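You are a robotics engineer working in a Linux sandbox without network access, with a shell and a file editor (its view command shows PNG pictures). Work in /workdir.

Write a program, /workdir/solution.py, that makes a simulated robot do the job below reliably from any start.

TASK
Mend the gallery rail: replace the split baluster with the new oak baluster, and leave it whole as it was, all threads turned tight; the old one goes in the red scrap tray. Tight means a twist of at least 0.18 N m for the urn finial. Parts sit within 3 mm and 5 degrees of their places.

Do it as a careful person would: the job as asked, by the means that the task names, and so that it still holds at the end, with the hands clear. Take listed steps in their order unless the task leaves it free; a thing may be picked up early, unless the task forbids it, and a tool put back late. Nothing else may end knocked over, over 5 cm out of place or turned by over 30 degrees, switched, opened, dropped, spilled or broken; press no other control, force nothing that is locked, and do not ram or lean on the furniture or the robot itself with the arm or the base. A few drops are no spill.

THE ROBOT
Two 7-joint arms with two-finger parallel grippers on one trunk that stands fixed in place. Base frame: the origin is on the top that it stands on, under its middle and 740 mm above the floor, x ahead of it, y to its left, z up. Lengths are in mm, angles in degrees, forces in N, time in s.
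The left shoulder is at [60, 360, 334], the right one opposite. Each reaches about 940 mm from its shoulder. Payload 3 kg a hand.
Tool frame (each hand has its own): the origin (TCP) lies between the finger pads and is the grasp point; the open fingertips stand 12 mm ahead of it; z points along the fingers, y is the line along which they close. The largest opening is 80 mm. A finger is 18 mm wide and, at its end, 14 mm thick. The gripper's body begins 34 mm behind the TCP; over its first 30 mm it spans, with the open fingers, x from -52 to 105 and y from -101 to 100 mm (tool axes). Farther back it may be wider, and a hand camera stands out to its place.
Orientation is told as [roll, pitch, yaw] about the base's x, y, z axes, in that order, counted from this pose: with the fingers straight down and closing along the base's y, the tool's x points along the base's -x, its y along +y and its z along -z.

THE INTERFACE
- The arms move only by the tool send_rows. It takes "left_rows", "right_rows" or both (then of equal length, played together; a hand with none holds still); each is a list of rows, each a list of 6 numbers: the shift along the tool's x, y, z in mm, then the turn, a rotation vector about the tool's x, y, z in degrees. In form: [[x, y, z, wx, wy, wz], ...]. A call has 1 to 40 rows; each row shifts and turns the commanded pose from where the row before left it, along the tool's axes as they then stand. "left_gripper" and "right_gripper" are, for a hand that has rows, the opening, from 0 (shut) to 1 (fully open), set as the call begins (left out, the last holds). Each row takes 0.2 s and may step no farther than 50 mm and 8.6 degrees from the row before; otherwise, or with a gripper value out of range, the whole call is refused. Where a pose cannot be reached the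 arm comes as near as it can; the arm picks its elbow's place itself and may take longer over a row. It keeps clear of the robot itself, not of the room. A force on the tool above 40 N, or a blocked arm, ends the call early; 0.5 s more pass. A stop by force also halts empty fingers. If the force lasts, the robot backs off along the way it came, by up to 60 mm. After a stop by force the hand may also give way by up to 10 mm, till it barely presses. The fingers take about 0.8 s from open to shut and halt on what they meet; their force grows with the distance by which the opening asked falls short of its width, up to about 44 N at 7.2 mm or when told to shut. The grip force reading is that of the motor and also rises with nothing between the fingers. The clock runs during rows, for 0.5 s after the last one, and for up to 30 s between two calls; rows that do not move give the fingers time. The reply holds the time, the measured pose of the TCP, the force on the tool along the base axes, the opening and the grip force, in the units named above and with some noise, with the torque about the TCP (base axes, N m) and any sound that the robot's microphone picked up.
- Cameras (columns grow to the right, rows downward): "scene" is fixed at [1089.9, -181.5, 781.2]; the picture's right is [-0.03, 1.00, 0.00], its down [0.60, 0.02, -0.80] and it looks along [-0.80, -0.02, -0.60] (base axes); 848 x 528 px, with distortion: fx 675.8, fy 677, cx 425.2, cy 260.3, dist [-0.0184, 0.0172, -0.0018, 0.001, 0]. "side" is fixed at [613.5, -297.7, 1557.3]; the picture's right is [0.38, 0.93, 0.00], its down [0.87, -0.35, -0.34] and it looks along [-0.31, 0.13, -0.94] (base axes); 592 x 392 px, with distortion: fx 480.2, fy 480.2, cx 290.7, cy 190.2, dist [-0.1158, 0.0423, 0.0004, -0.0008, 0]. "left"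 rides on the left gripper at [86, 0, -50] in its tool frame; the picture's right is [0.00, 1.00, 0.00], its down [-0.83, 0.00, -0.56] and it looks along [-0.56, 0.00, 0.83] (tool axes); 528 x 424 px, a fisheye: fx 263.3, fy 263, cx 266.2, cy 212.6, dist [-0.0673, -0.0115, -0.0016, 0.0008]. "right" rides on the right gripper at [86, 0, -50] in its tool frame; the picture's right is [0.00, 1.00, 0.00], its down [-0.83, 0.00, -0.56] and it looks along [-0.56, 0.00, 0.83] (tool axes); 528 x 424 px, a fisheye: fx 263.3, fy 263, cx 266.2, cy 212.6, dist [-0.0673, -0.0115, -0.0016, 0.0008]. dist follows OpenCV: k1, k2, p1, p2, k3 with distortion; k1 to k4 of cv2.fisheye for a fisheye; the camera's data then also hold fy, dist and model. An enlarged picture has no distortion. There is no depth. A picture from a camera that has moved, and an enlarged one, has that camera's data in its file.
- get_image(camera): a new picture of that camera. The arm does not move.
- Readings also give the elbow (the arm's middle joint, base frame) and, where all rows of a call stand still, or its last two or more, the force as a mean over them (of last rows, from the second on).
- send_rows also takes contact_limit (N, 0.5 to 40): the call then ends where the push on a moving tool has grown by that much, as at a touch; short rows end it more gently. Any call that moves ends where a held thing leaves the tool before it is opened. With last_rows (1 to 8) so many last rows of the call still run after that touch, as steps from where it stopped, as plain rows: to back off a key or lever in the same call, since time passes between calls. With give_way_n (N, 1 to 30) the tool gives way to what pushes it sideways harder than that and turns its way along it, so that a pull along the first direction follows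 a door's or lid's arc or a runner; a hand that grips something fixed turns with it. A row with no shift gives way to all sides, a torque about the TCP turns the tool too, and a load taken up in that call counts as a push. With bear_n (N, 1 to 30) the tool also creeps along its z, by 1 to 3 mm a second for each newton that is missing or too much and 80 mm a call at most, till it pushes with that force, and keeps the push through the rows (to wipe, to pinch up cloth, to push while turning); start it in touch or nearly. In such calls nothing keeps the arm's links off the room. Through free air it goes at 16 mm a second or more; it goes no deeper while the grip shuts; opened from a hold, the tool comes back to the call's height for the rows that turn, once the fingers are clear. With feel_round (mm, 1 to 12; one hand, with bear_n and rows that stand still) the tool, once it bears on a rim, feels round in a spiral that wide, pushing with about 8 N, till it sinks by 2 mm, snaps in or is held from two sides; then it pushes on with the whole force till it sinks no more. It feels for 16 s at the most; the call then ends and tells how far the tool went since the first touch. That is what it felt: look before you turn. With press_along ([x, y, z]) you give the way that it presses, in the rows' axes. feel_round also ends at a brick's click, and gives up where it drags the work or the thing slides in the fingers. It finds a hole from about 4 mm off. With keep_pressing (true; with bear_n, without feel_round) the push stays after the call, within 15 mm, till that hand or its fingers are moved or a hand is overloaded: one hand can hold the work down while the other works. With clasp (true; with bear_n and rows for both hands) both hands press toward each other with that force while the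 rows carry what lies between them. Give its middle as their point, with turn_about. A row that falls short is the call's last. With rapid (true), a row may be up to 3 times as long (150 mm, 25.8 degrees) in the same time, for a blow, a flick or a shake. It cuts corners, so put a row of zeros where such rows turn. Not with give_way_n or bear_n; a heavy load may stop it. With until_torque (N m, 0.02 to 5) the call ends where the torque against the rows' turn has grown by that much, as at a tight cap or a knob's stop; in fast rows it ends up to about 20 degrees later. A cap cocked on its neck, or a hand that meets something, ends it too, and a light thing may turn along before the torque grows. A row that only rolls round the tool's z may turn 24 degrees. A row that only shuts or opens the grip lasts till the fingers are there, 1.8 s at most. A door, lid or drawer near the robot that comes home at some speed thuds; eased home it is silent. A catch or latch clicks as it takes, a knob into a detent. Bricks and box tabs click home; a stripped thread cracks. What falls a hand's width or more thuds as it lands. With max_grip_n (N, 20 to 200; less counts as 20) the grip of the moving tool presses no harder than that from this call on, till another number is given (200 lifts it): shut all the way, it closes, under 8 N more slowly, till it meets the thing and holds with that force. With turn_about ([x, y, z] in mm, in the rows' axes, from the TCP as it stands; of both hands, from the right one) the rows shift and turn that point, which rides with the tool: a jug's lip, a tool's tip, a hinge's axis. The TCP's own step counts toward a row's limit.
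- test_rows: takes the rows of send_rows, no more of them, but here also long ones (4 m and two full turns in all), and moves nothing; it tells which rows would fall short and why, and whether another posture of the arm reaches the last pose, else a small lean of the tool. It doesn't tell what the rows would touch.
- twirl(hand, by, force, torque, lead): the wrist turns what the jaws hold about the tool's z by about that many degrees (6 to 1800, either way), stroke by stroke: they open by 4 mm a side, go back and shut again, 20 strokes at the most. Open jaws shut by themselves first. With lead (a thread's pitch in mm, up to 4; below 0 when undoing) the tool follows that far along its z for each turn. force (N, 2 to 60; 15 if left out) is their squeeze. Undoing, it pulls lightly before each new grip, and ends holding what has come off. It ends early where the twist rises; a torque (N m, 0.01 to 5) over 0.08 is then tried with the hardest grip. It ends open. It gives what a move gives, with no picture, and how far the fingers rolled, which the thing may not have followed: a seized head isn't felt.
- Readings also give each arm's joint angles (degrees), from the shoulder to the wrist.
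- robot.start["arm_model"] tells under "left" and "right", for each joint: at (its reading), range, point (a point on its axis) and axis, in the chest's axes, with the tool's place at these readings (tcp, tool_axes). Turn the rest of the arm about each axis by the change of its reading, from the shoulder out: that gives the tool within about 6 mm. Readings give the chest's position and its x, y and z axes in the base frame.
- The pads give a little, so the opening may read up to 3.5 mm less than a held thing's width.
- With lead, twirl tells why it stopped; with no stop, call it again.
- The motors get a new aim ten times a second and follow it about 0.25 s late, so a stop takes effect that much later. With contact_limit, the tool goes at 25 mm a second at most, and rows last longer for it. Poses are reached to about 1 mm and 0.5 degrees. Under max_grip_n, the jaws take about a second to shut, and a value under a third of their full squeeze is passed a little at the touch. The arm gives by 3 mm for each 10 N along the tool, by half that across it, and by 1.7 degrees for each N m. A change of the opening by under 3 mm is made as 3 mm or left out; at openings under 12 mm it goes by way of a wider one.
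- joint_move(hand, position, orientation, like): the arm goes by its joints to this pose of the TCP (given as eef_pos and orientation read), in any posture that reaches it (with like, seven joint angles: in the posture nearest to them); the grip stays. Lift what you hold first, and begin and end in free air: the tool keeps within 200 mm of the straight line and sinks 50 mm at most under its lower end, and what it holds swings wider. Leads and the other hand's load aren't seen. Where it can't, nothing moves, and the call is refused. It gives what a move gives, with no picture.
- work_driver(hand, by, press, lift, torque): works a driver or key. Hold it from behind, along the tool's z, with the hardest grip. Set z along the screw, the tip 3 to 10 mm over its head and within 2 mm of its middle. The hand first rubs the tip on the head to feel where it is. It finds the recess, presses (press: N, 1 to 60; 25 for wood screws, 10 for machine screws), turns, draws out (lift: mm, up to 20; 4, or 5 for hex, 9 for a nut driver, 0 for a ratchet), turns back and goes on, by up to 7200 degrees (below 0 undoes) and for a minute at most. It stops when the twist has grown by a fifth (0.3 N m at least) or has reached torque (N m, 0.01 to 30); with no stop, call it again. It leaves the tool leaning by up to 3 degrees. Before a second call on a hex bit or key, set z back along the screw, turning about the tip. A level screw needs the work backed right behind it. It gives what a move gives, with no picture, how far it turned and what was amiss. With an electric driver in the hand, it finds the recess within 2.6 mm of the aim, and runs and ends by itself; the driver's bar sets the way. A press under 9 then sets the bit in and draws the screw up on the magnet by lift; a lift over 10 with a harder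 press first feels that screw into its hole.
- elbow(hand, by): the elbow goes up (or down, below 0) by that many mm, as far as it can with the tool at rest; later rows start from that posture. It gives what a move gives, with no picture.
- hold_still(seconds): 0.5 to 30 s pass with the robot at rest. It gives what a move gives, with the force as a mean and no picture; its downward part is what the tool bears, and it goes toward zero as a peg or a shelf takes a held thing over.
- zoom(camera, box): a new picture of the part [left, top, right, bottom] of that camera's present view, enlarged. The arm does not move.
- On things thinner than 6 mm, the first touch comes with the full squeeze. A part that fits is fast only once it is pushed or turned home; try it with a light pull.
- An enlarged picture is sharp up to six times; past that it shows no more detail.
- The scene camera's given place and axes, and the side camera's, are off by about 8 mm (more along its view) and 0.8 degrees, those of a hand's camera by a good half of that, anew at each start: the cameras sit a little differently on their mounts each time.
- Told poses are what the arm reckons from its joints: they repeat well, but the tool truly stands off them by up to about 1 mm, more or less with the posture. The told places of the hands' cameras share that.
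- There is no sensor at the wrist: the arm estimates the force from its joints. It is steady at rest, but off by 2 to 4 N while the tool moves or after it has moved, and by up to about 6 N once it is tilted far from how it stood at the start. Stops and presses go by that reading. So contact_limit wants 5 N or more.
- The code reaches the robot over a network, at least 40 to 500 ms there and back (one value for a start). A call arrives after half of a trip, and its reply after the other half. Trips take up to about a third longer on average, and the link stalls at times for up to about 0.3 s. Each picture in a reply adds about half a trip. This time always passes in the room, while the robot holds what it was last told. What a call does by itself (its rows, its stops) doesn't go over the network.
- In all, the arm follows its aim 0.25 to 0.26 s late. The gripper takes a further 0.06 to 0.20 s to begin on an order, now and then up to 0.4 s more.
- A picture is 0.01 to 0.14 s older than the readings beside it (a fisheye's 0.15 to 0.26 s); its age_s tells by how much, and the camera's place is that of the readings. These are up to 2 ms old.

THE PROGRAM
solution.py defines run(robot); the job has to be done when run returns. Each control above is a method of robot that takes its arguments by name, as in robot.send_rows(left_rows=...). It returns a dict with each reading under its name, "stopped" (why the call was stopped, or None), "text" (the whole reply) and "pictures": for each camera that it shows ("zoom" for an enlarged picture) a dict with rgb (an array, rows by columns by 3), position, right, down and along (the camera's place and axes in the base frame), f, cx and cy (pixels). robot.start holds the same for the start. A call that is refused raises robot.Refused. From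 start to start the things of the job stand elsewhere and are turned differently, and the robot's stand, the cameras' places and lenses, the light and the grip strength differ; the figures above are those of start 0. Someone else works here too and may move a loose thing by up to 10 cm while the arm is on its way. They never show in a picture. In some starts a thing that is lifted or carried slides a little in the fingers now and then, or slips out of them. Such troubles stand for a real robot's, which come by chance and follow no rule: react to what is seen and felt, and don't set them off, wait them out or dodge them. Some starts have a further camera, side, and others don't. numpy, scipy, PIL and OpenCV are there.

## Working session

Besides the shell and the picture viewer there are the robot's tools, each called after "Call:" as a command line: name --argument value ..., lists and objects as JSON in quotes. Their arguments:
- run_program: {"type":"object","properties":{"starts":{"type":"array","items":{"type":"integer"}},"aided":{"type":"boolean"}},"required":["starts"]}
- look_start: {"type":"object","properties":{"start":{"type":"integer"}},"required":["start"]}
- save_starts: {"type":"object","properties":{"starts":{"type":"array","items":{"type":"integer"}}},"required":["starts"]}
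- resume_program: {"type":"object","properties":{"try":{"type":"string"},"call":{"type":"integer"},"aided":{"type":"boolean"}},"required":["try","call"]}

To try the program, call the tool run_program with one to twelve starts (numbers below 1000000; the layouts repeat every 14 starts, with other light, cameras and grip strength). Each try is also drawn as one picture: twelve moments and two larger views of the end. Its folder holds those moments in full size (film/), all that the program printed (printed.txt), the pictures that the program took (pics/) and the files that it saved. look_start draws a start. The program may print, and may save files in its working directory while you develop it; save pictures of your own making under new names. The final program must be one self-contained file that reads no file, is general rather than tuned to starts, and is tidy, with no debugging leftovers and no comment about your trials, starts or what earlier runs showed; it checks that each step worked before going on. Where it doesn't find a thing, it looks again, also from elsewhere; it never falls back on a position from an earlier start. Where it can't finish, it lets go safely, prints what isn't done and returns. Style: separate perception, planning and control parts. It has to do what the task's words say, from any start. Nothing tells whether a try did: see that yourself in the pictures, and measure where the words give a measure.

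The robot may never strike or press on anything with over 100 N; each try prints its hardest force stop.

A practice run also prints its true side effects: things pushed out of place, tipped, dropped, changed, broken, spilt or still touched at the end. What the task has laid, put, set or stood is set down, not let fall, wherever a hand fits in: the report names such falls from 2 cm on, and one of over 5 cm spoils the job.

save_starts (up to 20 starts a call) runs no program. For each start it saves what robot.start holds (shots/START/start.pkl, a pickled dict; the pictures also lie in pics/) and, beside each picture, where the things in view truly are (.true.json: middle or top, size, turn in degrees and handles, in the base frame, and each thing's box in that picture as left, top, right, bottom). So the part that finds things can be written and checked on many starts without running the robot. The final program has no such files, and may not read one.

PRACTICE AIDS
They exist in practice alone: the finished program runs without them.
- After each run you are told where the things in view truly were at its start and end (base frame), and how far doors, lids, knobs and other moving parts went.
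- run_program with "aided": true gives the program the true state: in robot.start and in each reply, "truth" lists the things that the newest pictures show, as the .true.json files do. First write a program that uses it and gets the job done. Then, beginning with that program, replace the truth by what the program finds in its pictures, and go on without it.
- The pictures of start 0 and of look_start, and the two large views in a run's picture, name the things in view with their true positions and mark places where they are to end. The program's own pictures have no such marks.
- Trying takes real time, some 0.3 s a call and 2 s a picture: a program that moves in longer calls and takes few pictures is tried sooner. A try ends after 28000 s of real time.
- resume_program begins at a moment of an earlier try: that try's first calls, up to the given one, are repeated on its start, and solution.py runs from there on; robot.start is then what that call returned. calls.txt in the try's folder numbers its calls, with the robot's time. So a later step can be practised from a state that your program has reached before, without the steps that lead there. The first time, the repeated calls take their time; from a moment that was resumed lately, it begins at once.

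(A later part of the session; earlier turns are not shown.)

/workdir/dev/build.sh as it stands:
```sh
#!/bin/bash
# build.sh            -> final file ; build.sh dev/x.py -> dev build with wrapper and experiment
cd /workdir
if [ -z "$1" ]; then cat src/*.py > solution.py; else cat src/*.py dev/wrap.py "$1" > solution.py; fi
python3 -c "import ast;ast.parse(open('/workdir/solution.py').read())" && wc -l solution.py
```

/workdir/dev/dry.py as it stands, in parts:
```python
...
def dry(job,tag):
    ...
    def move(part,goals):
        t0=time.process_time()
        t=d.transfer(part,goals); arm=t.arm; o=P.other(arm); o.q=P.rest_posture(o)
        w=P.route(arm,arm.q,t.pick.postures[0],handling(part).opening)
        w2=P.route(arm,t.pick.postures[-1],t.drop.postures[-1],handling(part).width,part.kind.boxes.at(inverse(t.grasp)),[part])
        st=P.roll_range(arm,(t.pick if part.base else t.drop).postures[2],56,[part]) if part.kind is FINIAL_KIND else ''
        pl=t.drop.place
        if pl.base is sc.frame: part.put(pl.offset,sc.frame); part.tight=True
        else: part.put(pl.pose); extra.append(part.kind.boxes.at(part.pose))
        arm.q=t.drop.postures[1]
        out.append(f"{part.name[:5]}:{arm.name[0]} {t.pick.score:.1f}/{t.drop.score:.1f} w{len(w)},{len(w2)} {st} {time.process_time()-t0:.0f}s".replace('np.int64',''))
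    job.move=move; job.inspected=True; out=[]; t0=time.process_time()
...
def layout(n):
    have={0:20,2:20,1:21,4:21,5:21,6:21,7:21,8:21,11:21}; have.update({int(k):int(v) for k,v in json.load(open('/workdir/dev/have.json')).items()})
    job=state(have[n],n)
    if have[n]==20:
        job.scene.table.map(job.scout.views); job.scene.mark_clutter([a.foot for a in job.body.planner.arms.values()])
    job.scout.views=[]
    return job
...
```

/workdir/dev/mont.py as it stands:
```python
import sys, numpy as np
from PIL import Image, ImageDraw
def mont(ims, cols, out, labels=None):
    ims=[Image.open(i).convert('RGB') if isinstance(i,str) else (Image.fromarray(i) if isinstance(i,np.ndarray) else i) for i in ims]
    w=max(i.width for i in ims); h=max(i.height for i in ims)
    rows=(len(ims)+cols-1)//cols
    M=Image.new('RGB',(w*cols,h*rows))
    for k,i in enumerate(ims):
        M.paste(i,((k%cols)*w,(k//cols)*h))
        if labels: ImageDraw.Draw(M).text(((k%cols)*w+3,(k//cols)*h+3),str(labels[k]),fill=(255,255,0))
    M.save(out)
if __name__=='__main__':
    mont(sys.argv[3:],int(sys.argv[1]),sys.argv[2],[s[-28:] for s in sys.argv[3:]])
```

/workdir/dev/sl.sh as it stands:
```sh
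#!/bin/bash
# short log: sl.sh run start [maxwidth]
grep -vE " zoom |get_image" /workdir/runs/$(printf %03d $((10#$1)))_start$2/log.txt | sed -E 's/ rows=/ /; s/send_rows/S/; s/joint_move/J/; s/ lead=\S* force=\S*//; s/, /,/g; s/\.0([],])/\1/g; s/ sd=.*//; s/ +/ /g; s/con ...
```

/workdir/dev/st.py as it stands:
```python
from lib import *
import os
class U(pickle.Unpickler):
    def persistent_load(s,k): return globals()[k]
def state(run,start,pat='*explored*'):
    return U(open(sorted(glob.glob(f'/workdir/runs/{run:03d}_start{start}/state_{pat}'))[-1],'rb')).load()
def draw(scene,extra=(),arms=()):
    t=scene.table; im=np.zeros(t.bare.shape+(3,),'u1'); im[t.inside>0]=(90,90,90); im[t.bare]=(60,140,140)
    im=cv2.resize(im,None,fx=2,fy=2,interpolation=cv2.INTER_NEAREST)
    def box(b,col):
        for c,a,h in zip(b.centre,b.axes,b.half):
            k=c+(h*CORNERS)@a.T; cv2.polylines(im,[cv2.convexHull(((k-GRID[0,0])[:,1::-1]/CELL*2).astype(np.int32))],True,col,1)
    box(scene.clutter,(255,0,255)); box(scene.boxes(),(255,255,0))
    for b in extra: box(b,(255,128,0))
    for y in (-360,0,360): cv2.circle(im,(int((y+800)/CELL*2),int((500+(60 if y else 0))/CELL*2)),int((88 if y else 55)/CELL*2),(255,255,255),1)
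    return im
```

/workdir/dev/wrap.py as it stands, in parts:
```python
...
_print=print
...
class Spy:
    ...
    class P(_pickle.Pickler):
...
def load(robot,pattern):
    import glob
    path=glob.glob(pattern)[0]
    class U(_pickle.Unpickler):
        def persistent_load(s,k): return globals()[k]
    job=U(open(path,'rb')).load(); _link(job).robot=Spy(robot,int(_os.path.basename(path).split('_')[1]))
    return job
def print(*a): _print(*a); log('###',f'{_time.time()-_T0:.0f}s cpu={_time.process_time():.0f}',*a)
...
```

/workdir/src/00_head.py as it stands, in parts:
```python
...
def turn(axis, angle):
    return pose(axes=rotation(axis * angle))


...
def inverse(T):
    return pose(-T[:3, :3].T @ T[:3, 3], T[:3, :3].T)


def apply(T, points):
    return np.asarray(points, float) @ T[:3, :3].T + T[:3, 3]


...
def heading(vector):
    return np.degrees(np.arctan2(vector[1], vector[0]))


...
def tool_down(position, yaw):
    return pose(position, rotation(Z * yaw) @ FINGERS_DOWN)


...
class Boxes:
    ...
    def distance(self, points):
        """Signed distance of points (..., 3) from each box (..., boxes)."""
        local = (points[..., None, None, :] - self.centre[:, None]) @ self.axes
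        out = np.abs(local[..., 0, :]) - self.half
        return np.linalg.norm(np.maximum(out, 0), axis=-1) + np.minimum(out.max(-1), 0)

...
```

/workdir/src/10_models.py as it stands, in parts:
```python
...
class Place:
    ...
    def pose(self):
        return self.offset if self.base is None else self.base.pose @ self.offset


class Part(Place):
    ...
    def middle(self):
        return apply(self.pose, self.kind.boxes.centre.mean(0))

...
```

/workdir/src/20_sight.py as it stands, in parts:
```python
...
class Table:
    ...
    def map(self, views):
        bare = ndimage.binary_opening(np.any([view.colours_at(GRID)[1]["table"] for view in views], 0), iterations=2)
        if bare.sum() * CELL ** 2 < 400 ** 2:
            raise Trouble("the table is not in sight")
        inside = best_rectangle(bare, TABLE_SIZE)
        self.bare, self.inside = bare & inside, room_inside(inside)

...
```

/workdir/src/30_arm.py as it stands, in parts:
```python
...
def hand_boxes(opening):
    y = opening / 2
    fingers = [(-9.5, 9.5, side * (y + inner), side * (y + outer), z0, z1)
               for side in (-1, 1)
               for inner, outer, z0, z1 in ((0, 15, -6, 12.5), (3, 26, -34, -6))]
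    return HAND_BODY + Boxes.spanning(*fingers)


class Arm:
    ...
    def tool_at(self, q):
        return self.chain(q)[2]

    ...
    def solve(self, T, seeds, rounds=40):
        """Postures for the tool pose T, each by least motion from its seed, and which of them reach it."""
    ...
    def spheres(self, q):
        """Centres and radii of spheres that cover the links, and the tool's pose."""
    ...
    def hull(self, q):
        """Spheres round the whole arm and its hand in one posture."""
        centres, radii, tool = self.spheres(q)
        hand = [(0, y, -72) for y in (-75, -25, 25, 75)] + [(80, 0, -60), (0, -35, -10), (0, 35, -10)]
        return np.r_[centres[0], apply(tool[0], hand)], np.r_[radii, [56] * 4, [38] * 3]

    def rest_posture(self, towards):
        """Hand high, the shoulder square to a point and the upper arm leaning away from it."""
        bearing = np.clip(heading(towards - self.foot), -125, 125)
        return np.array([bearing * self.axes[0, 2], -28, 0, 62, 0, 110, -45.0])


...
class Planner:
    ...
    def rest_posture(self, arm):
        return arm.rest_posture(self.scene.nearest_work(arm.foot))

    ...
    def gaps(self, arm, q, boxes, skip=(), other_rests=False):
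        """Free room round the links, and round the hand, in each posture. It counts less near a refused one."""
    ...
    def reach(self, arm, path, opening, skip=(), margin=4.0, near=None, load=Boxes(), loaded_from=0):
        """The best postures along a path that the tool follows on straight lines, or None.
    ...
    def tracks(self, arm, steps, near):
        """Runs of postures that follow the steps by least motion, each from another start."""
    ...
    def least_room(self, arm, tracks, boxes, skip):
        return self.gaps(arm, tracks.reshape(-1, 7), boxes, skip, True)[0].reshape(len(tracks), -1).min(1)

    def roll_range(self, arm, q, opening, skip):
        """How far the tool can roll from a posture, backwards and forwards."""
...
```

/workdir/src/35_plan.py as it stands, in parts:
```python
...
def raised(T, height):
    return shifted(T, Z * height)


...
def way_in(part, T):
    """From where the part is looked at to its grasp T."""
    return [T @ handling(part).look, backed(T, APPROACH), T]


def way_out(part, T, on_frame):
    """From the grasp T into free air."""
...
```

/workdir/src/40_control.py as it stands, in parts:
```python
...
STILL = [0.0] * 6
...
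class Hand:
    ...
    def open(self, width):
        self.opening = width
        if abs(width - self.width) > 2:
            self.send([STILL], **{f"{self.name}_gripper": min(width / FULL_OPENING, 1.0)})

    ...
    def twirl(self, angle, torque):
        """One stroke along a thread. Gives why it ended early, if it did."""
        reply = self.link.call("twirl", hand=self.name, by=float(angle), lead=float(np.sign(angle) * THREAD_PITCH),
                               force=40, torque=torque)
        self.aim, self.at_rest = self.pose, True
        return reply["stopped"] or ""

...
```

```bash
cd /workdir; grep -h -A1 " twirl " runs/02[23]_*/log.txt runs/01[1-7]_*/log.txt 2>/dev/null| grep -v '^--' | paste - - | sed -E 's/.*by=(\S+).*>>/\1/' | sort | uniq -c | sort -k2,2n | cut -c1-170; for s in 13 3 5 9 10; do grep -E "TROUBLE|PLAN" runs/023_start$s/log.txt | sed -E 's/ +/ /g' | head -7| cut -c1-130; echo; done
```

```text
      1 -200 fingers rolled: -200.0 | strokes: 2
      3 -150.0 fingers rolled: -150.0 | strokes: 3
      9 -150.0 fingers rolled: -150.0 | strokes: 2 | stopped: it has come off its thread and is still held
    123 -150.0 fingers rolled: -150.0 | strokes: 2
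      1 -100 fingers rolled: -100.0 | strokes: 2
    188 -75.0 head pan, tilt: [-23.0, 67.1] | fingers rolled: -75.0 | strokes: 2
    110 -65.0 fingers rolled: -65.0 | strokes: 2
     59 -60.0 fingers rolled: -60.0 | strokes: 1
     26 -55.0 fingers rolled: -55.0 | strokes: 1
    104 -55.0 fingers rolled: -55.0 | strokes: 2
      2 -50 fingers rolled: -50.0 | strokes: 1
    445 -40.0 fingers rolled: -40.0 | strokes: 1
      3 60.0 fingers rolled: 60.0 | strokes: 2
      1 150.0 fingers rolled: 41.0 | strokes: 2 | stopped: the twist at the wrist rose to the torque asked for
      1 150.0 fingers rolled: 78.0 | strokes: 3 | stopped: the twist at the wrist rose to the torque asked for
      2 150.0 fingers rolled: 64.0 | strokes: 3 | stopped: the twist at the wrist rose to the torque asked for
      3 150.0 fingers rolled: 85.0 | strokes: 3 | stopped: the twist at the wrist rose to the torque asked for
     13 150.0 fingers rolled: 150.0 | strokes: 3
     84 150.0 fingers rolled: 150.0 | strokes: 2
 PLAN top rail right scores -0.9 4.0 to [234.29 195.71 9. ] yaw 45 cpu 19
 TROUBLE no way to move the sub rail
 TROUBLE no free way for the arm
 TROUBLE no free way for the arm
 PLAN finial left scores 0.7 0.4 to [310. 310. 28.] yaw 0 cpu 39
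 TROUBLE the finial does not come off: the thread has no end
 PLAN top rail right scores -0.9 4.0 to [234.29 195.71 9. ] yaw 45 cpu 16

 PLAN top rail right scores -1.0 2.7 to [ 358.32 -444.23 9. ] yaw 85 cpu 11
 TROUBLE no free way for the arm
 TROUBLE no free way for the arm
 PLAN sub rail left scores -0.1 -5.4 to [-160. 130. 7.] yaw -85 cpu 36
 PLAN finial left scores -0.1 6.2 to [ 310. -140. 28.] yaw 0 cpu 8
 TROUBLE the finial does not come off: the thread has no end
 PLAN top rail right scores -1.0 2.7 to [ 358.32 -444.23 9. ] yaw 85 cpu 8

 PLAN top rail right scores -0.5 2.7 to [274.29 285.71 9. ] yaw 45 cpu 8
 TROUBLE no way to move the sub rail
 PLAN finial left scores 0.4 5.2 to [ 270. -180. 28.] yaw 0 cpu 9
 TROUBLE the finial does not come off: the thread has no end
 TROUBLE the left arm fell short
 PLAN top rail right scores -0.5 2.7 to [274.29 285.71 9. ] yaw 45 cpu 10
 TROUBLE no way to move the sub rail

 PLAN top rail right scores -1.2 3.9 to [234.29 195.71 9. ] yaw 45 cpu 9
 PLAN sub rail left scores -0.5 -1.1 to [520. 230. 7.] yaw 120 cpu 4
 PLAN finial left scores 0.3 5.6 to [ 260. -240. 28.] yaw 0 cpu 17
 TROUBLE the finial does not come off: the thread has no end
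 PLAN top rail right scores -1.1 3.9 to [234.29 195.71 9. ] yaw 45 cpu 6
 PLAN sub rail left scores -0.5 -1.2 to [520. 230. 7.] yaw 120 cpu 2
 PLAN finial left scores 0.6 5.6 to [ 260. -240. 28.] yaw 0 cpu 14

 PLAN top rail right scores -0.9 3.6 to [247.15 238.82 9. ] yaw 50 cpu 10
 TROUBLE no free way for the arm
 PLAN sub rail left scores -0.5 -6.3 to [-220. 120. 7.] yaw -135 cpu 23
 TROUBLE no way to move the finial
 PLAN top rail right scores -0.9 3.6 to [247.15 238.82 9. ] yaw 50 cpu 13
 TROUBLE no free way for the arm
 TROUBLE no way to move the sub rail
```

```bash
cd /workdir; grep -h REFUSED runs/02*/log.txt | sed -E 's/([0-9]+\.[0-9])[0-9]+/\1/g' | cut -c1-330 | awk '{k=$0; sub(/^#[0-9]+ /,"",k); if(!(k in s)){s[k]=1; print}}' | head -24
```

```text
#86 joint_move REFUSED it found no way there; nothing moved {'hand': 'left', 'position': [22.2, 119.4, 642.5], 'orientation': [-9.4, -24.3, -39.0], 'like': [103.5, -58.0, 4.8, 124.3, -14.2, 94.9, 62.1]}
#246 joint_move REFUSED it found no way there; nothing moved {'hand': 'left', 'position': [38.8, -185.0, 231.9], 'orientation': [0.3, 0.0, 108.3], 'like': [17.3, 29.9, 79.0, 124.0, -36.1, 55.3, -134.4]}
#247 joint_move REFUSED it found no way there; nothing moved {'hand': 'left', 'position': [39.4, -185.1, 243.8], 'orientation': [0.3, -0.4, 116.4], 'like': [16.5, 27.6, 79.8, 123.4, -32.6, 56.1, -128.7]}
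#248 joint_move REFUSED it found no way there; nothing moved {'hand': 'left', 'position': [37.1, -181.3, 235.9], 'orientation': [1.9, -4.9, 113.0], 'like': [18.7, 28.9, 77.3, 122.1, -28.7, 58.2, -134.7]}
#249 joint_move REFUSED it found no way there; nothing moved {'hand': 'left', 'position': [38.1, -184.3, 282.3], 'orientation': [0.0, -0.0, 144.2], 'like': [11.1, 36.7, 90.2, 120.5, -40.7, 66.0, -95.0]}
#250 joint_move REFUSED it found no way there; nothing moved {'hand': 'left', 'position': [39.0, -187.4, 239.3], 'orientation': [-0.4, -2.8, 121.1], 'like': [18.1, 33.4, 79.8, 120.7, -36.5, 61.1, -121.4]}
#251 joint_move REFUSED it found no way there; nothing moved {'hand': 'left', 'position': [51.1, -224.4, 298.8], 'orientation': [-1.2, 6.1, 126.6], 'like': [19.3, 26.4, 80.0, 115.1, -36.2, 61.2, -117.6]}
#252 joint_move REFUSED it found no way there; nothing moved {'hand': 'left', 'position': [39.2, -185.7, 232.2], 'orientation': [0.4, 0.1, 108.6], 'like': [17.3, 29.9, 78.9, 123.9, -36.1, 55.2, -134.2]}
#389 joint_move REFUSED it found no way there; nothing moved {'hand': 'right', 'position': [-65.0, 15.9, 998.3], 'orientation': [-57.1, -24.7, 170.8], 'like': [46.4, -14.1, 40.0, 41.5, 13.4, 87.7, -58.8]}
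#390 joint_move REFUSED it found no way there; nothing moved {'hand': 'right', 'position': [-82.1, 36.4, 986.5], 'orientation': [-53.6, -27.8, -177.4], 'like': [47.6, -8.8, 42.3, 39.5, 21.7, 88.8, -63.7]}
#391 joint_move REFUSED it found no way there; nothing moved {'hand': 'right', 'position': [-91.9, 5.3, 988.5], 'orientation': [-54.5, -19.5, -179.3], 'like': [46.8, -10.4, 45.8, 36.1, 14.0, 93.4, -65.7]}
#392 joint_move REFUSED it found no way there; nothing moved {'hand': 'right', 'position': [-128.3, -41.0, 953.6], 'orientation': [-42.9, -26.2, 170.5], 'like': [57.9, -18.4, 34.5, 45.2, 18.1, 99.5, -52.8]}
```

```bash
cd /workdir; python3 - <<'E'
import pickle,numpy as np,glob
for s in range(28):
    d=pickle.load(open(f'shots/{s}/start.pkl','rb'))
    p=d['pictures']; print(s,list(p),np.round(p['scene']['position']),np.round(p['scene']['along'],2),d.get('head pan, tilt'),np.round(d['chest position']),np.round(d['left_eef_pos']),np.round(d['right_eef_pos']))
E
```

```text
0 ['scene', 'right', 'left', 'side'] [1090. -182.  781.] [-0.8  -0.02 -0.6 ] None [  0.  -0. 334.] [409.  37. 449.] [ 492. -467.  432.]
1 ['scene', 'right', 'left', 'side'] [-462. -121.  952.] [ 0.59 -0.03 -0.81] None [ -0.   0. 334.] [576.  39. 413.] [ 396. -396.  435.]
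2 ['scene', 'right', 'left', 'side'] [287. 979. 844.] [-0.12 -0.78 -0.62] None [  0.  -0. 334.] [610. 123. 408.] [ 694. -360.  390.]
3 ['scene', 'right', 'left', 'side'] [ 608.  838. 1229.] [-0.29 -0.6  -0.75] None [  0.  -0. 334.] [543.  71. 381.] [ 694. -360.  389.]
4 ['scene', 'right', 'left', 'side'] [-463. -170.  952.] [ 0.58  0.01 -0.82] None [ -0.   0. 334.] [532.  -1. 401.] [ 694. -360.  390.]
5 ['scene', 'right', 'left', 'side'] [1686.   23. 1114.] [-0.83 -0.06 -0.55] None [  0.  -0. 334.] [530.  93. 404.] [ 422. -318.  384.]
6 ['scene', 'right', 'left', 'side'] [853.  78. 983.] [-0.55 -0.22 -0.81] None [  0.   0. 334.] [535. 185. 430.] [ 538. -270.  410.]
7 ['scene', 'right', 'left', 'side'] [1412.   14. 1583.] [-0.62  0.04 -0.79] None [  0.   0. 334.] [531. 395. 444.] [ 552. -132.  468.]
8 ['scene', 'right', 'left', 'side'] [971. 110. 982.] [-0.59 -0.14 -0.8 ] None [  0.  -0. 334.] [485. 200. 457.] [ 598. -206.  445.]
9 ['scene', 'right', 'left', 'side'] [  332. -1328.  1056.] [-0.08  0.81 -0.58] None [  0.   0. 334.] [563. -17. 371.] [ 695. -361.  389.]
10 ['scene', 'right', 'left', 'side'] [-103.  -12.  876.] [ 0.34 -0.07 -0.94] [-12.4, 69.7] [ -0.  -0. 334.] [483. -39. 447.] [ 397. -429.  386.]
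11 ['scene', 'right', 'left', 'side'] [ 464. -863.  899.] [-0.32  0.64 -0.7 ] None [ -0.   0. 334.] [535. 137. 457.] [ 695. -360.  390.]
12 ['scene', 'right', 'left', 'side'] [1765.  111. 1167.] [-0.82 -0.   -0.57] None [  0.   0. 334.] [595. 328. 432.] [ 592. -113.  380.]
13 ['scene', 'right', 'left', 'side'] [-103.  -24.  879.] [ 0.36 -0.15 -0.92] [-23.0, 67.1] [ -0.  -0. 334.] [531.  42. 372.] [ 385. -426.  454.]
14 ['scene', 'right', 'left', 'side'] [1300.  -71. 1025.] [-0.77 -0.09 -0.63] None [  0.  -0. 334.] [547.   6. 424.] [ 449. -439.  438.]
15 ['scene', 'right', 'left', 'side'] [  395. -1629.  1255.] [-0.14  0.82 -0.56] None [ -0.   0. 334.] [515.  20. 446.] [ 487. -456.  450.]
16 ['scene', 'right', 'left', 'side'] [-1026.  -916.   743.] [ 0.59  0.44 -0.68] None [ -0.   0. 334.] [571. 180. 460.] [ 694. -360.  390.]
17 ['scene', 'right', 'left', 'side'] [ 514. -805.  969.] [-0.4   0.55 -0.73] None [  0.   0. 334.] [519.  44. 382.] [ 694. -360.  389.]
18 ['scene', 'right', 'left', 'side'] [-90.  -3. 886.] [ 0.48 -0.02 -0.88] [-2.7, 61.1] [  0.  -0. 334.] [574.   8. 401.] [ 694. -361.  389.]
19 ['scene', 'right', 'left', 'side'] [-96.   7. 880.] [ 0.41  0.05 -0.91] [6.6, 65.8] [  0.   0. 334.] [524. 100. 438.] [ 541. -433.  475.]
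20 ['scene', 'right', 'left', 'side'] [1077.  178.  764.] [-0.78 -0.2  -0.6 ] None [ -0.  -0. 334.] [647. 224. 442.] [ 492. -190.  406.]
21 ['scene', 'right', 'left', 'side'] [1416.  182.  896.] [-0.81 -0.09 -0.58] None [ -0.  -0. 334.] [453. 263. 436.] [407. -51. 459.]
22 ['scene', 'right', 'left', 'side'] [1024.  -73.  982.] [-0.64  0.11 -0.76] None [  0.  -0. 334.] [492. 247. 450.] [ 656. -219.  450.]
23 ['scene', 'right', 'left', 'side'] [  537. -1397.   906.] [-0.3   0.84 -0.46] None [ -0.   0. 334.] [480. -69. 433.] [ 694. -360.  390.]
24 ['scene', 'right', 'left', 'side'] [-98. -18. 866.] [ 0.35 -0.1  -0.93] [-15.9, 68.6] [ -0.  -0. 334.] [632.   4. 377.] [ 372. -448.  375.]
25 ['scene', 'right', 'left', 'side'] [-98.  -4. 879.] [ 0.39 -0.02 -0.92] [-3.6, 67.2] [  0.   0. 334.] [505. 212. 453.] [ 694. -360.  389.]
26 ['scene', 'right', 'left', 'side'] [987. -32. 889.] [-0.67  0.14 -0.73] None [ -0.  -0. 334.] [495. 258. 376.] [ 586. -139.  381.]
27 ['scene', 'right', 'left', 'side'] [-101.  -14.  878.] [ 0.36 -0.09 -0.93] [-13.6, 68.2] [  0.   0. 334.] [574. -14. 422.] [ 437. -342.  410.]
```

View /workdir/runs/023_start8/film.png

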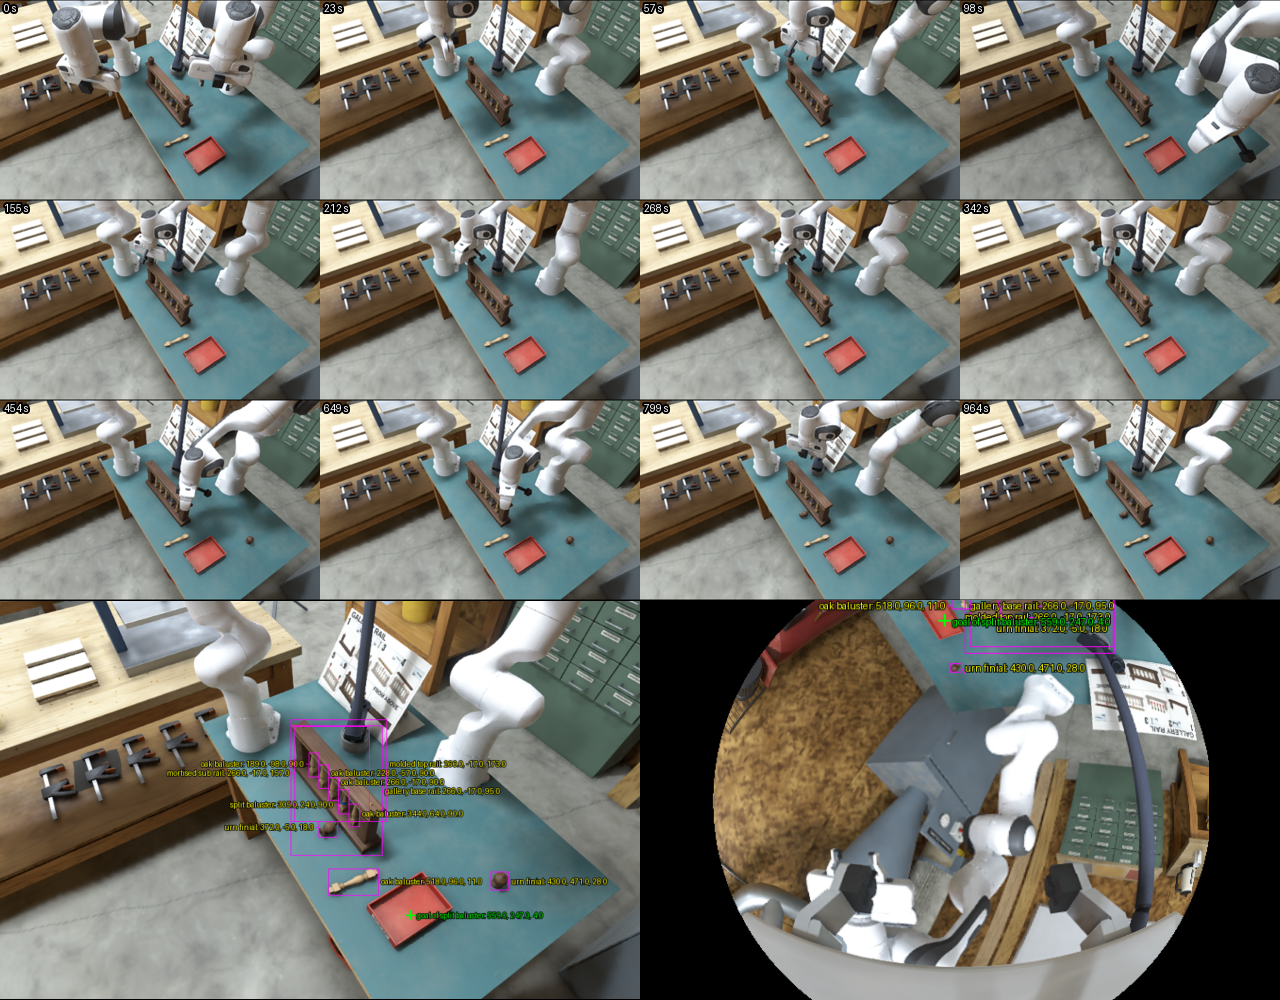

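```bash
cd /workdir; echo '{"3":23,"9":23,"10":23,"12":23,"13":23}' > dev/have.json; grep -h -B1 -A1 "out of reach" runs/023_start*/log.txt | sed -E 's/, /,/g' | cut -c1-230 | head -20; dev/sl.sh 23 5 160 > /tmp/l; n=$(grep -n "fell short" /tmp/l | head -1 | cut -d: -f1); sed -n "$((n-8)),$((n+5))p" /tmp/l; cat dev/lib.py
```

```text
#245 555s send_rows l rows=9:[0.0,-0.0,-35.1,0.0,0.0,-50.0] contact_limit=15 t=667.0 p=[38.1,-184.8,231.9] o=[0.4,0.1,108.3] F=[-0.4,0.9,0.3] M=[-0.04,0.07,-0.38] w=55.8/0.1
     >> left hand out of reach,approached as far as the arm can: row 4 (row 4: the arm would meet the other arm; short by 4.0 mm and 6.0 degrees)
   TROUBLE the left arm fell short
 >> fingers rolled: -65.0 | strokes: 2
#242 553s S l 4:[0,0,0,0,0,65.1] t=663.8 p=[38,-184,222.6] o=[-0.1,0.1,94.3] F=[-0.5,1,0] M=[-0.04,0.01,-0.1] w=51.8/0.1
#243 554s S l 1:[0.2,-0,0.1,-0.3,0.1,0.1] t=664.6 p=[38.1,-184.2,222.5] o=[-0.1,0.1,94.4] F=[-0.7,1.1,0.1] M=[-0.14,-0.01,-0.15] w=51.8/0.0
 TROUBLE the finial does not come off: the thread has no end
### 554s cpu=60 Setback: the finial does not come off: the thread has no end
#244 554s S l 1:[0,0,0,0,0,0] gripper=0.7 t=665.6 p=[38.4,-185,222.1] o=[0.4,0.1,94.4] F=[-0.7,1.8,0.3] M=[-0.37,0.23,-0.13] w=55.8/0.0
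#245 555s S l 9:[0,-0,-35.1,0,0,-50] cl=15 t=667.0 p=[38.1,-184.8,231.9] o=[0.4,0.1,108.3] F=[-0.4,0.9,0.3] M=[-0.04,0.07,-0.38] w=55.8/0.1
 >> left hand out of reach,approached as far as the arm can: row 4 (row 4: the arm would meet the other arm; short by 4.0 mm and 6.0 degrees)
 TROUBLE the left arm fell short
=== SAVED 245 take-off-the-finial
### 555s cpu=60 Step: take off the finial
 PLAN top rail right scores -0.5 2.7 to [274.29 285.71 9. ] yaw 45 cpu 10
 TROUBLE no way to move the sub rail
 PLAN finial left scores 0.5 5.2 to [ 270. -180. 28.] yaw 0 cpu 8
import glob,sys,json,pickle,time
import numpy as np, cv2
from PIL import Image
sys.path.insert(0,'/workdir/dev')
from mont import mont
from cam import load_pic, rect
np.set_printoptions(suppress=True,linewidth=200,precision=2)
exec(''.join(open(f).read() for f in sorted(glob.glob('/workdir/src/*.py'))))
def overlay(view,shape,others=Shape(),gamma=.7,scale=1,most=1500):
    im=(255*(view.rgb/255.)**gamma).astype('u1')
    if scale!=1: im=cv2.resize(im,None,fx=scale,fy=scale,interpolation=cv2.INTER_CUBIC)
    e=view.visible_edges(shape,others,most)
    for u,v in (view.project(e[:,0])[0]+.5)*scale-.5:
        cv2.circle(im,(int(round(u*16)),int(round(v*16))),8,(0,255,0),-1,cv2.LINE_AA,4)
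    return im
def pic(run,n): return load_pic(glob.glob(f'/workdir/runs/{run:03d}_*/pics/{n:03d}_*.png')[0])
```

```bash
cd /workdir/dev; cat > t24.py <<'E'
from dry import *
for n in map(int,sys.argv[1:]):
    job=layout(n); sc,d,P=job.scene,job.dispatcher,job.body.planner
    for a in P.arms.values(): a.q=P.rest_posture(a)
    part=sc.finials[0] if sc.finials[0].middle[1]<sc.finials[1].middle[1] else sc.finials[1]
    arm=P.arms['left']; print(n,part.middle)
    for a in range(0,360,15):
        g=turn(Z,a)@tool_down(Z*30,0); T=part.pose@g
        tr=P.tracks(arm,[T],arm.q)
        if not len(tr): continue
        room=P.least_room(arm,tr,hand_boxes(56),[part])
        full=P.reach(arm,way_in(part,T)+way_out(part,T,True),56,[part],2.5)
        if room.max()>0: print(f'   yaw {heading(-T[:3,0]):.0f} room {room.max():.0f}', tr[room.argmax(),0].round(), 'full', full and (round(full.score,1),[int(v) for v in P.roll_range(arm,full.postures[2],56,[part])]))
E
OMP_NUM_THREADS=1 python3 t24.py 10 9 3
```

```text
10 [  23.35 -210.3   210.04]
   yaw 65 room 10 [  23.   49.   81.  117.  -55.   66. -166.] full None
   yaw 80 room 10 [  37.   23.   59.  120.  -26.   50. -169.] full None
   yaw 155 room 8 [ 43.  20.  53. 120. -22.  49. -97.] full None
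   yaw -115 room 10 [ 40.  22.  56. 120. -24.  50.  -5.] full None
   yaw -100 room 27 [ 38.  23.  59. 120. -26.  50.  11.] full None
   yaw -85 room 34 [ 37.  23.  59. 120. -26.  50.  27.] full None
   yaw -70 room 47 [ 28.  33.  71. 119. -39.  56.  50.] full (np.float64(-1.0), [-5, 0])
   yaw -55 room 31 [ 21.  71.  91. 115. -72.  83.  81.] full None
   yaw -40 room 12 [ 48.  18.  47. 121. -18.  48.  66.] full None
   yaw -25 room 8 [ 47.  18.  48. 121. -18.  48.  81.] full None
9 [   2.05 -218.82  210.05]
   yaw 75 room 9 [  25.   78.   95.  113.  -78.   90. -146.] full None
   yaw 90 room 7 [  45.   23.   53.  118.  -24.   50. -158.] full None
   yaw 165 room 5 [ 65.  16.  32. 119. -12.  48. -91.] full None
   yaw -105 room 9 [ 57.  18.  40. 119. -16.  48.   1.] full None
   yaw -90 room 28 [ 27.  49.  79. 115. -54.  66.  40.] full (np.float64(-0.9), [-55, 10])
   yaw -75 room 44 [ 26.  55.  83. 114. -59.  71.  57.] full (np.float64(-0.7), [-40, 25])
   yaw -60 room 23 [ 43.  24.  56. 118. -26.  51.  53.] full (np.float64(-0.7), [-25, 40])
   yaw -45 room 27 [ 33.  34.  68. 117. -39.  56.  76.] full (np.float64(-0.9), [-10, 55])
   yaw -30 room 9 [ 43.  24.  56. 118. -26.  51.  83.] full None
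   yaw -15 room 5 [ 50.  20.  47. 118. -20.  49.  94.] full None
3 [ 172.07 -276.52  209.87]
   yaw -164 room 17 [ 39.  33.  47. 102. -29.  57. -67.] full (np.float64(-1.0), [-40, 0])
   yaw -149 room 31 [ 48.  29.  36. 103. -21.  55. -56.] full (np.float64(-0.7), [-25, 15])
   yaw -134 room 32 [ 86.  24.  -6. 104.   3.  52. -56.] full (np.float64(-0.7), [-10, 30])
   yaw -119 room 12 [ 52.  28.  32. 103. -18.  54. -28.] full None
```

```bash
cd /workdir/dev; cat > t25.py <<'E'
from st import *
job=state(23,5,'0245*'); P=job.body.planner; L,R=P.arms['left'],P.arms['right']
print(L.q.round(),R.q.round(),L.low,L.high)
T=L.tool_at(L.q)[0]
for roll in (50,30,14,0,-6,-20,-36,-50):
  for dz in (0,-10):
    q,_=L.solve(raised(T,dz)@turn(Z,roll),L.q); c,r,tool=L.spheres(q); oc,orr=R.hull(R.q)
    d=np.linalg.norm(c[0][:,None]-oc,axis=-1)-r[:,None]-orr
    hb=hand_boxes(56).distance(apply(inverse(tool[0]),oc))-orr[:,None]
    print(roll,dz,'yaw',round(heading(-tool[0,:3,0])),'link',d.min().round(),np.unravel_index(d.argmin(),d.shape),'hand',hb.min().round(),np.unravel_index(hb.argmin(),hb.shape),P.gaps(L,q,hand_boxes(56),job.scene.finials)[0].round())
E
python3 t25.py | sed 's/np.int64//g'; grep -E "^#(7[0-9]|8[0-9]) " ../runs/023_start5/log.txt | grep -E "joint_move|send_rows" | sed -E 's/, /,/g; s/ F=.* w=/ w=/' | cut -c1-200
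```

```text
[  17.   30.   79.  124.  -36.   55. -134.] [ 94. -28.   1.  62.   2. 110. -46.] [-164.  -99. -164.    6. -164.  -33. -209.] [164.  99. 164. 174. 164. 179. 119.]
50 0 yaw 58 link 71.0 ((30), (6)) hand 26.0 ((7), (3)) [26.]
50 -10 yaw 58 link 70.0 ((30), (6)) hand 30.0 ((7), (3)) [30.]
30 0 yaw 78 link 71.0 ((30), (6)) hand 15.0 ((6), (3)) [15.]
30 -10 yaw 78 link 70.0 ((30), (6)) hand 19.0 ((6), (3)) [19.]
14 0 yaw 94 link 71.0 ((30), (6)) hand 15.0 ((6), (3)) [15.]
14 -10 yaw 94 link 70.0 ((30), (6)) hand 17.0 ((4), (3)) [17.]
0 0 yaw 108 link 71.0 ((30), (6)) hand 13.0 ((6), (3)) [13.]
0 -10 yaw 108 link 70.0 ((30), (6)) hand 17.0 ((6), (3)) [17.]
-6 0 yaw 114 link 71.0 ((30), (6)) hand 15.0 ((6), (3)) [15.]
-6 -10 yaw 114 link 70.0 ((30), (6)) hand 18.0 ((4), (3)) [18.]
-20 0 yaw 128 link 71.0 ((30), (6)) hand 19.0 ((4), (3)) [19.]
-20 -10 yaw 128 link 70.0 ((30), (6)) hand 19.0 ((4), (3)) [19.]
-36 0 yaw 144 link 71.0 ((30), (6)) hand 24.0 ((7), (1)) [24.]
-36 -10 yaw 144 link 70.0 ((30), (6)) hand 24.0 ((7), (1)) [24.]
-50 0 yaw 158 link 71.0 ((30), (6)) hand 15.0 ((6), (1)) [15.]
-50 -10 yaw 158 link 70.0 ((30), (6)) hand 15.0 ((6), (1)) [15.]
#73 238s send_rows l rows=1:[0.3,-0.1,24.4,-0.1,-0.1,0.2] t=136.6 p=[38.2,-183.8,257.6] o=[-0.1,0.1,143.9] w=56.1/0.0
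#74 238s send_rows l rows=1:[0.0,0.0,0.0,0.0,0.0,0.0] t=137.4 p=[38.3,-183.8,257.5] o=[0.0,0.1,143.9] w=56.1/0.0
#76 240s send_rows l rows=9:[0.0,0.0,45.0,0.0,0.0,0.0] contact_limit=9 t=140.2 p=[38.2,-184.3,212.6] o=[0.0,0.1,143.9] w=56.1/0.1
#77 240s send_rows l rows=3:[0.0,0.0,0.0,0.0,0.0,50.0] t=141.5 p=[37.9,-184.4,212.2] o=[0.3,0.0,93.7] w=56.1/0.0
#78 241s send_rows l rows=1:[-0.0,-0.1,-0.1,0.1,-0.0,-0.3] t=142.3 p=[38.0,-184.3,212.4] o=[-0.2,-0.1,94.1] w=56.1/0.1
#80 246s send_rows l rows=4:[0.0,0.0,0.0,0.0,0.0,65.1] t=150.9 p=[37.5,-184.0,213.2] o=[0.2,0.1,93.8] w=52.1/0.0
#81 247s send_rows l rows=1:[0.3,-0.4,0.4,-0.0,-0.0,-0.2] t=151.8 p=[37.7,-184.2,212.5] o=[0.2,0.1,94.3] w=52.1/0.0
#83 255s send_rows l rows=4:[0.0,0.0,0.0,0.0,0.0,65.1] t=160.4 p=[37.4,-184.2,212.5] o=[-0.1,0.0,94.3] w=51.8/0.1
#84 255s send_rows l rows=1:[0.2,-0.6,-0.1,-0.2,-0.0,0.1] t=161.3 p=[38.9,-184.0,212.6] o=[0.4,0.0,94.4] w=51.8/0.1
#86 261s send_rows l rows=4:[0.0,0.0,0.0,0.0,0.0,65.4] t=169.9 p=[37.5,-184.2,212.6] o=[0.2,0.2,93.7] w=51.8/0.0
#87 262s send_rows l rows=1:[0.1,-0.4,-0.4,0.2,0.0,-0.3] t=170.7 p=[38.2,-184.0,213.4] o=[0.2,0.1,94.2] w=51.8/0.0
#89 269s send_rows l rows=4:[0.0,0.0,0.0,0.0,0.0,65.0] t=179.4 p=[38.3,-183.9,213.9] o=[-0.1,0.1,94.2] w=51.8/0.1
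```

```bash
cd /workdir; grep -l test_rows runs/*/calls.txt | head; cat > dev/x10.py <<'E'
def run(robot):
    for rows in ([[0,0,0,0,0,5]]*30, [[0,0,0,0,0,-5]]*30, [[0,0,0,0,0,5]]*3):
        r=robot.test_rows(left_rows=rows); _print({k:v for k,v in r.items() if k!='pictures'})
    s=Spy(robot); 
    for i in range(3):
        s.send_rows(left_rows=[STILL,STILL]+[[0,0,0,0,0,-12]]*2,left_gripper=0.0)
        s.send_rows(left_rows=[STILL]+[[0,0,0,0,0,12]]*2,left_gripper=0.6)
        s.get_image(camera='left')
    for i in range(3):
        s.send_rows(left_rows=[STILL]+[[0,0,0,0,0,-12]]*2,left_gripper=0.0)
        s.send_rows(left_rows=[STILL]+[[0,0,0,0,0,12]]*2,left_gripper=0.6)
        s.get_image(camera='left')
    for i in range(3):
        s.twirl(hand='left',by=24,lead=1,force=40,torque=0.3)
        s.get_image(camera='left')
        s.send_rows(left_rows=[[0,0,0,0,0,-12]]*2)
    for i in range(6):
        s.twirl(hand='left',by=24,lead=1,force=40,torque=0.3)
        s.get_image(camera='left')
        s.send_rows(left_rows=[[0,0,0,0,0,-12]]*2)
    s.send_rows(left_rows=[STILL,STILL],left_gripper=0.0,max_grip_n=200)
    for i in range(8):
        s.send_rows(left_rows=[[0,0,0,0,0,3],STILL,STILL])
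    s.get_image(camera='left')
E
dev/build.sh dev/x10.py
```

```text
runs/008_start7/calls.txt
runs/015_start9/calls.txt
2129 solution.py
```

Call:
resume_program --try "023_start5" --call 76 --aided true

```text
start 5: the program ran to its end; ended at 254 s after 58 calls; force stops 0; side effects: gallery finial0 is still touched; picture: runs/024_start5/film.png
truly, at the start (base frame, mm): gallery base rail middle [136.0, -48.0, 95.0], turned 54.0 degrees; oak baluster middle [70.0, -139.0, 90.0], turned 54.0 degrees; oak baluster middle [103.0, -93.0, 90.0], turned 54.0 degrees; oak baluster middle [136.0, -48.0, 90.0], turned 54.0 degrees; oak baluster middle [383.0, -30.0, 11.0], turned 15.0 degrees; oak baluster middle [201.0, 43.0, 90.0], turned 54.0 degrees; mortised sub rail middle [136.0, -48.0, 157.0], turned 54.0 degrees; molded top rail middle [136.0, -48.0, 173.0], turned 54.0 degrees; urn finial middle [38.0, -184.0, 209.0], turned 54.0 degrees; urn finial middle [234.0, 89.0, 209.0], turned 54.0 degrees; split baluster middle [168.0, -2.0, 90.0], turned 54.0 degrees; red scrap tray top [417.0, 177.0, 4.0], turned 45.0 degrees; red scrap tray middle [417.0, 177.0, 15.0], turned 45.0 degrees
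truly, at the end (base frame, mm): gallery base rail middle [135.0, -47.0, 95.0], turned 54.0 degrees; oak baluster middle [70.0, -138.0, 90.0], turned 54.0 degrees; oak baluster middle [102.0, -93.0, 90.0], turned 54.0 degrees; oak baluster middle [135.0, -47.0, 90.0], turned 54.0 degrees; oak baluster middle [383.0, -30.0, 11.0], turned 15.0 degrees; oak baluster middle [201.0, 43.0, 90.0], turned 54.0 degrees; mortised sub rail middle [136.0, -48.0, 157.0], turned 54.0 degrees; molded top rail middle [136.0, -48.0, 173.0], turned 54.0 degrees; urn finial middle [37.0, -184.0, 210.0], turned 22.0 degrees; urn finial middle [234.0, 88.0, 210.0], turned 54.0 degrees; split baluster middle [168.0, -2.0, 90.0], turned 54.0 degrees; red scrap tray top [417.0, 177.0, 4.0], turned 45.0 degrees; leaflet middle [-256.0, -147.0, 133.0], turned 39.0 degrees
tre': [38.0, -184.0, 209.0], 'size': [34.0, 34.0, 55.0], 'yaw': 54.0, 'tilt': 0, 'foot_top_z': [182.0, 237.0]}, {'name': 'urn finial', 'centre': [234.0, 89.0, 209.0], 'size': [34.0, 34.0, 55.0], 'yaw': 54.0, 'tilt': 0, 'foot_top_z': [182.0, 237.0]}, {'name': 'split baluster', 'centre': [168.0, -2.0, 90.0], 'size': [22.0, 22.0, 142.0], 'yaw': 54.0, 'tilt': 0, 'foot_top_z': [19.0, 161.0]}, {'name': 'red scrap tray', 'top': [417.0, 177.0, 4.0], 'size': [110.0, 170.0], 'yaw': 45.0}, {'name': 'leaflet', 'centre': [-256.0, -147.0, 133.0], 'size': [420.0, 193.0, 265.0], 'yaw': 39.0, 'tilt': 0, 'foot_top_z': [0.0, 265.0]}]}
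{'stopped': None, 'text': 'every row is in reach', 'every row is in reach': '', 'truth': [{'name': 'gallery base rail', 'centre': [136.0, -48.0, 95.0], 'size': [400.0, 68.0, 189.0], 'yaw': 54.0, 'tilt': 0, 'foot_top_z': [0.0, 189.0]}, {'name': 'oak baluster', 'centre': [70.0, -139.0, 90.0], 'size': [22.0, 22.0, 142.0], 'yaw': 54.0, 'tilt': 0, 'foot_top_z': [19.0, 161.0]}, {'name': 'oak baluster', 'centre': [103.0, -93.0, 90.0], 'size': [22.0, 22.0, 142.0], 'yaw': 54.0, 'tilt': 0, 'foot_top_z': [19.0, 161.0]}, {'name': 'oak baluster', 'centre': [136.0, -48.0, 90.0], 'size': [22.0, 22.0, 142.0], 'yaw': 54.0, 'tilt': 0, 'foot_top_z': [19.0, 161.0]}, {'name': 'oak baluster', 'centre': [383.0, -30.0, 11.0], 'size': [22.0, 22.0, 142.0], 'yaw': 15.0, 'tilt': 90, 'foot_top_z': [0.0, 22.0]}, {'name': 'oak baluster', 'centre': [201.0, 43.0, 90.0], 'size': [22.0, 22.0, 142.0], 'yaw': 54.0, 'tilt': 0, 'foot_top_z': [19.0, 161.0]}, {'name': 'mortised sub rail', 'centre': [136.0, -48.0, 157.0], 'size': [380.0, 40.0, 14.0], 'yaw': 54.0, 'tilt': 0, 'foot_top_z': [150.0, 164.0]}, {'name': 'molded top rail', 'centre': [136.0, -48.0, 173.0], 'size': [394.0, 51.0, 18.0], 'yaw': 54.0, 'tilt': 0, 'foot_top_z': [164.0, 182.0]}, {'name': 'urn finial', 'centre': [38.0, -184.0, 209.0], 'size': [34.0, 34.0, 55.0], 'yaw': 54.0, 'tilt': 0, 'foot_top_z': [182.0, 237.0]}, {'name': 'urn finial', 'centre': [234.0, 89.0, 209.0], 'size': [34.0, 34.0, 55.0], 'yaw': 54.0, 'tilt': 0, 'foot_top_z': [182.0, 237.0]}, {'name': 'split baluster', 'centre': [168.0, -2.0, 90.0], 'size': [22.0, 22.0, 142.0], 'yaw': 54.0, 'tilt': 0, 'foot_top_z': [19.0, 161.0]}, {'name': 'red scrap tray', 'top': [417.0, 177.0, 4.0], 'size': [110.0, 170.0], 'yaw': 45.0}, {'name': 'leaflet', 'centre': [-256.0, -147.0, 133.0], 'size': [420.0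, 193.0, 265.0], 'yaw': 39.0, 'tilt': 0, 'foot_top_z': [0.0, 265.0]}]}
```

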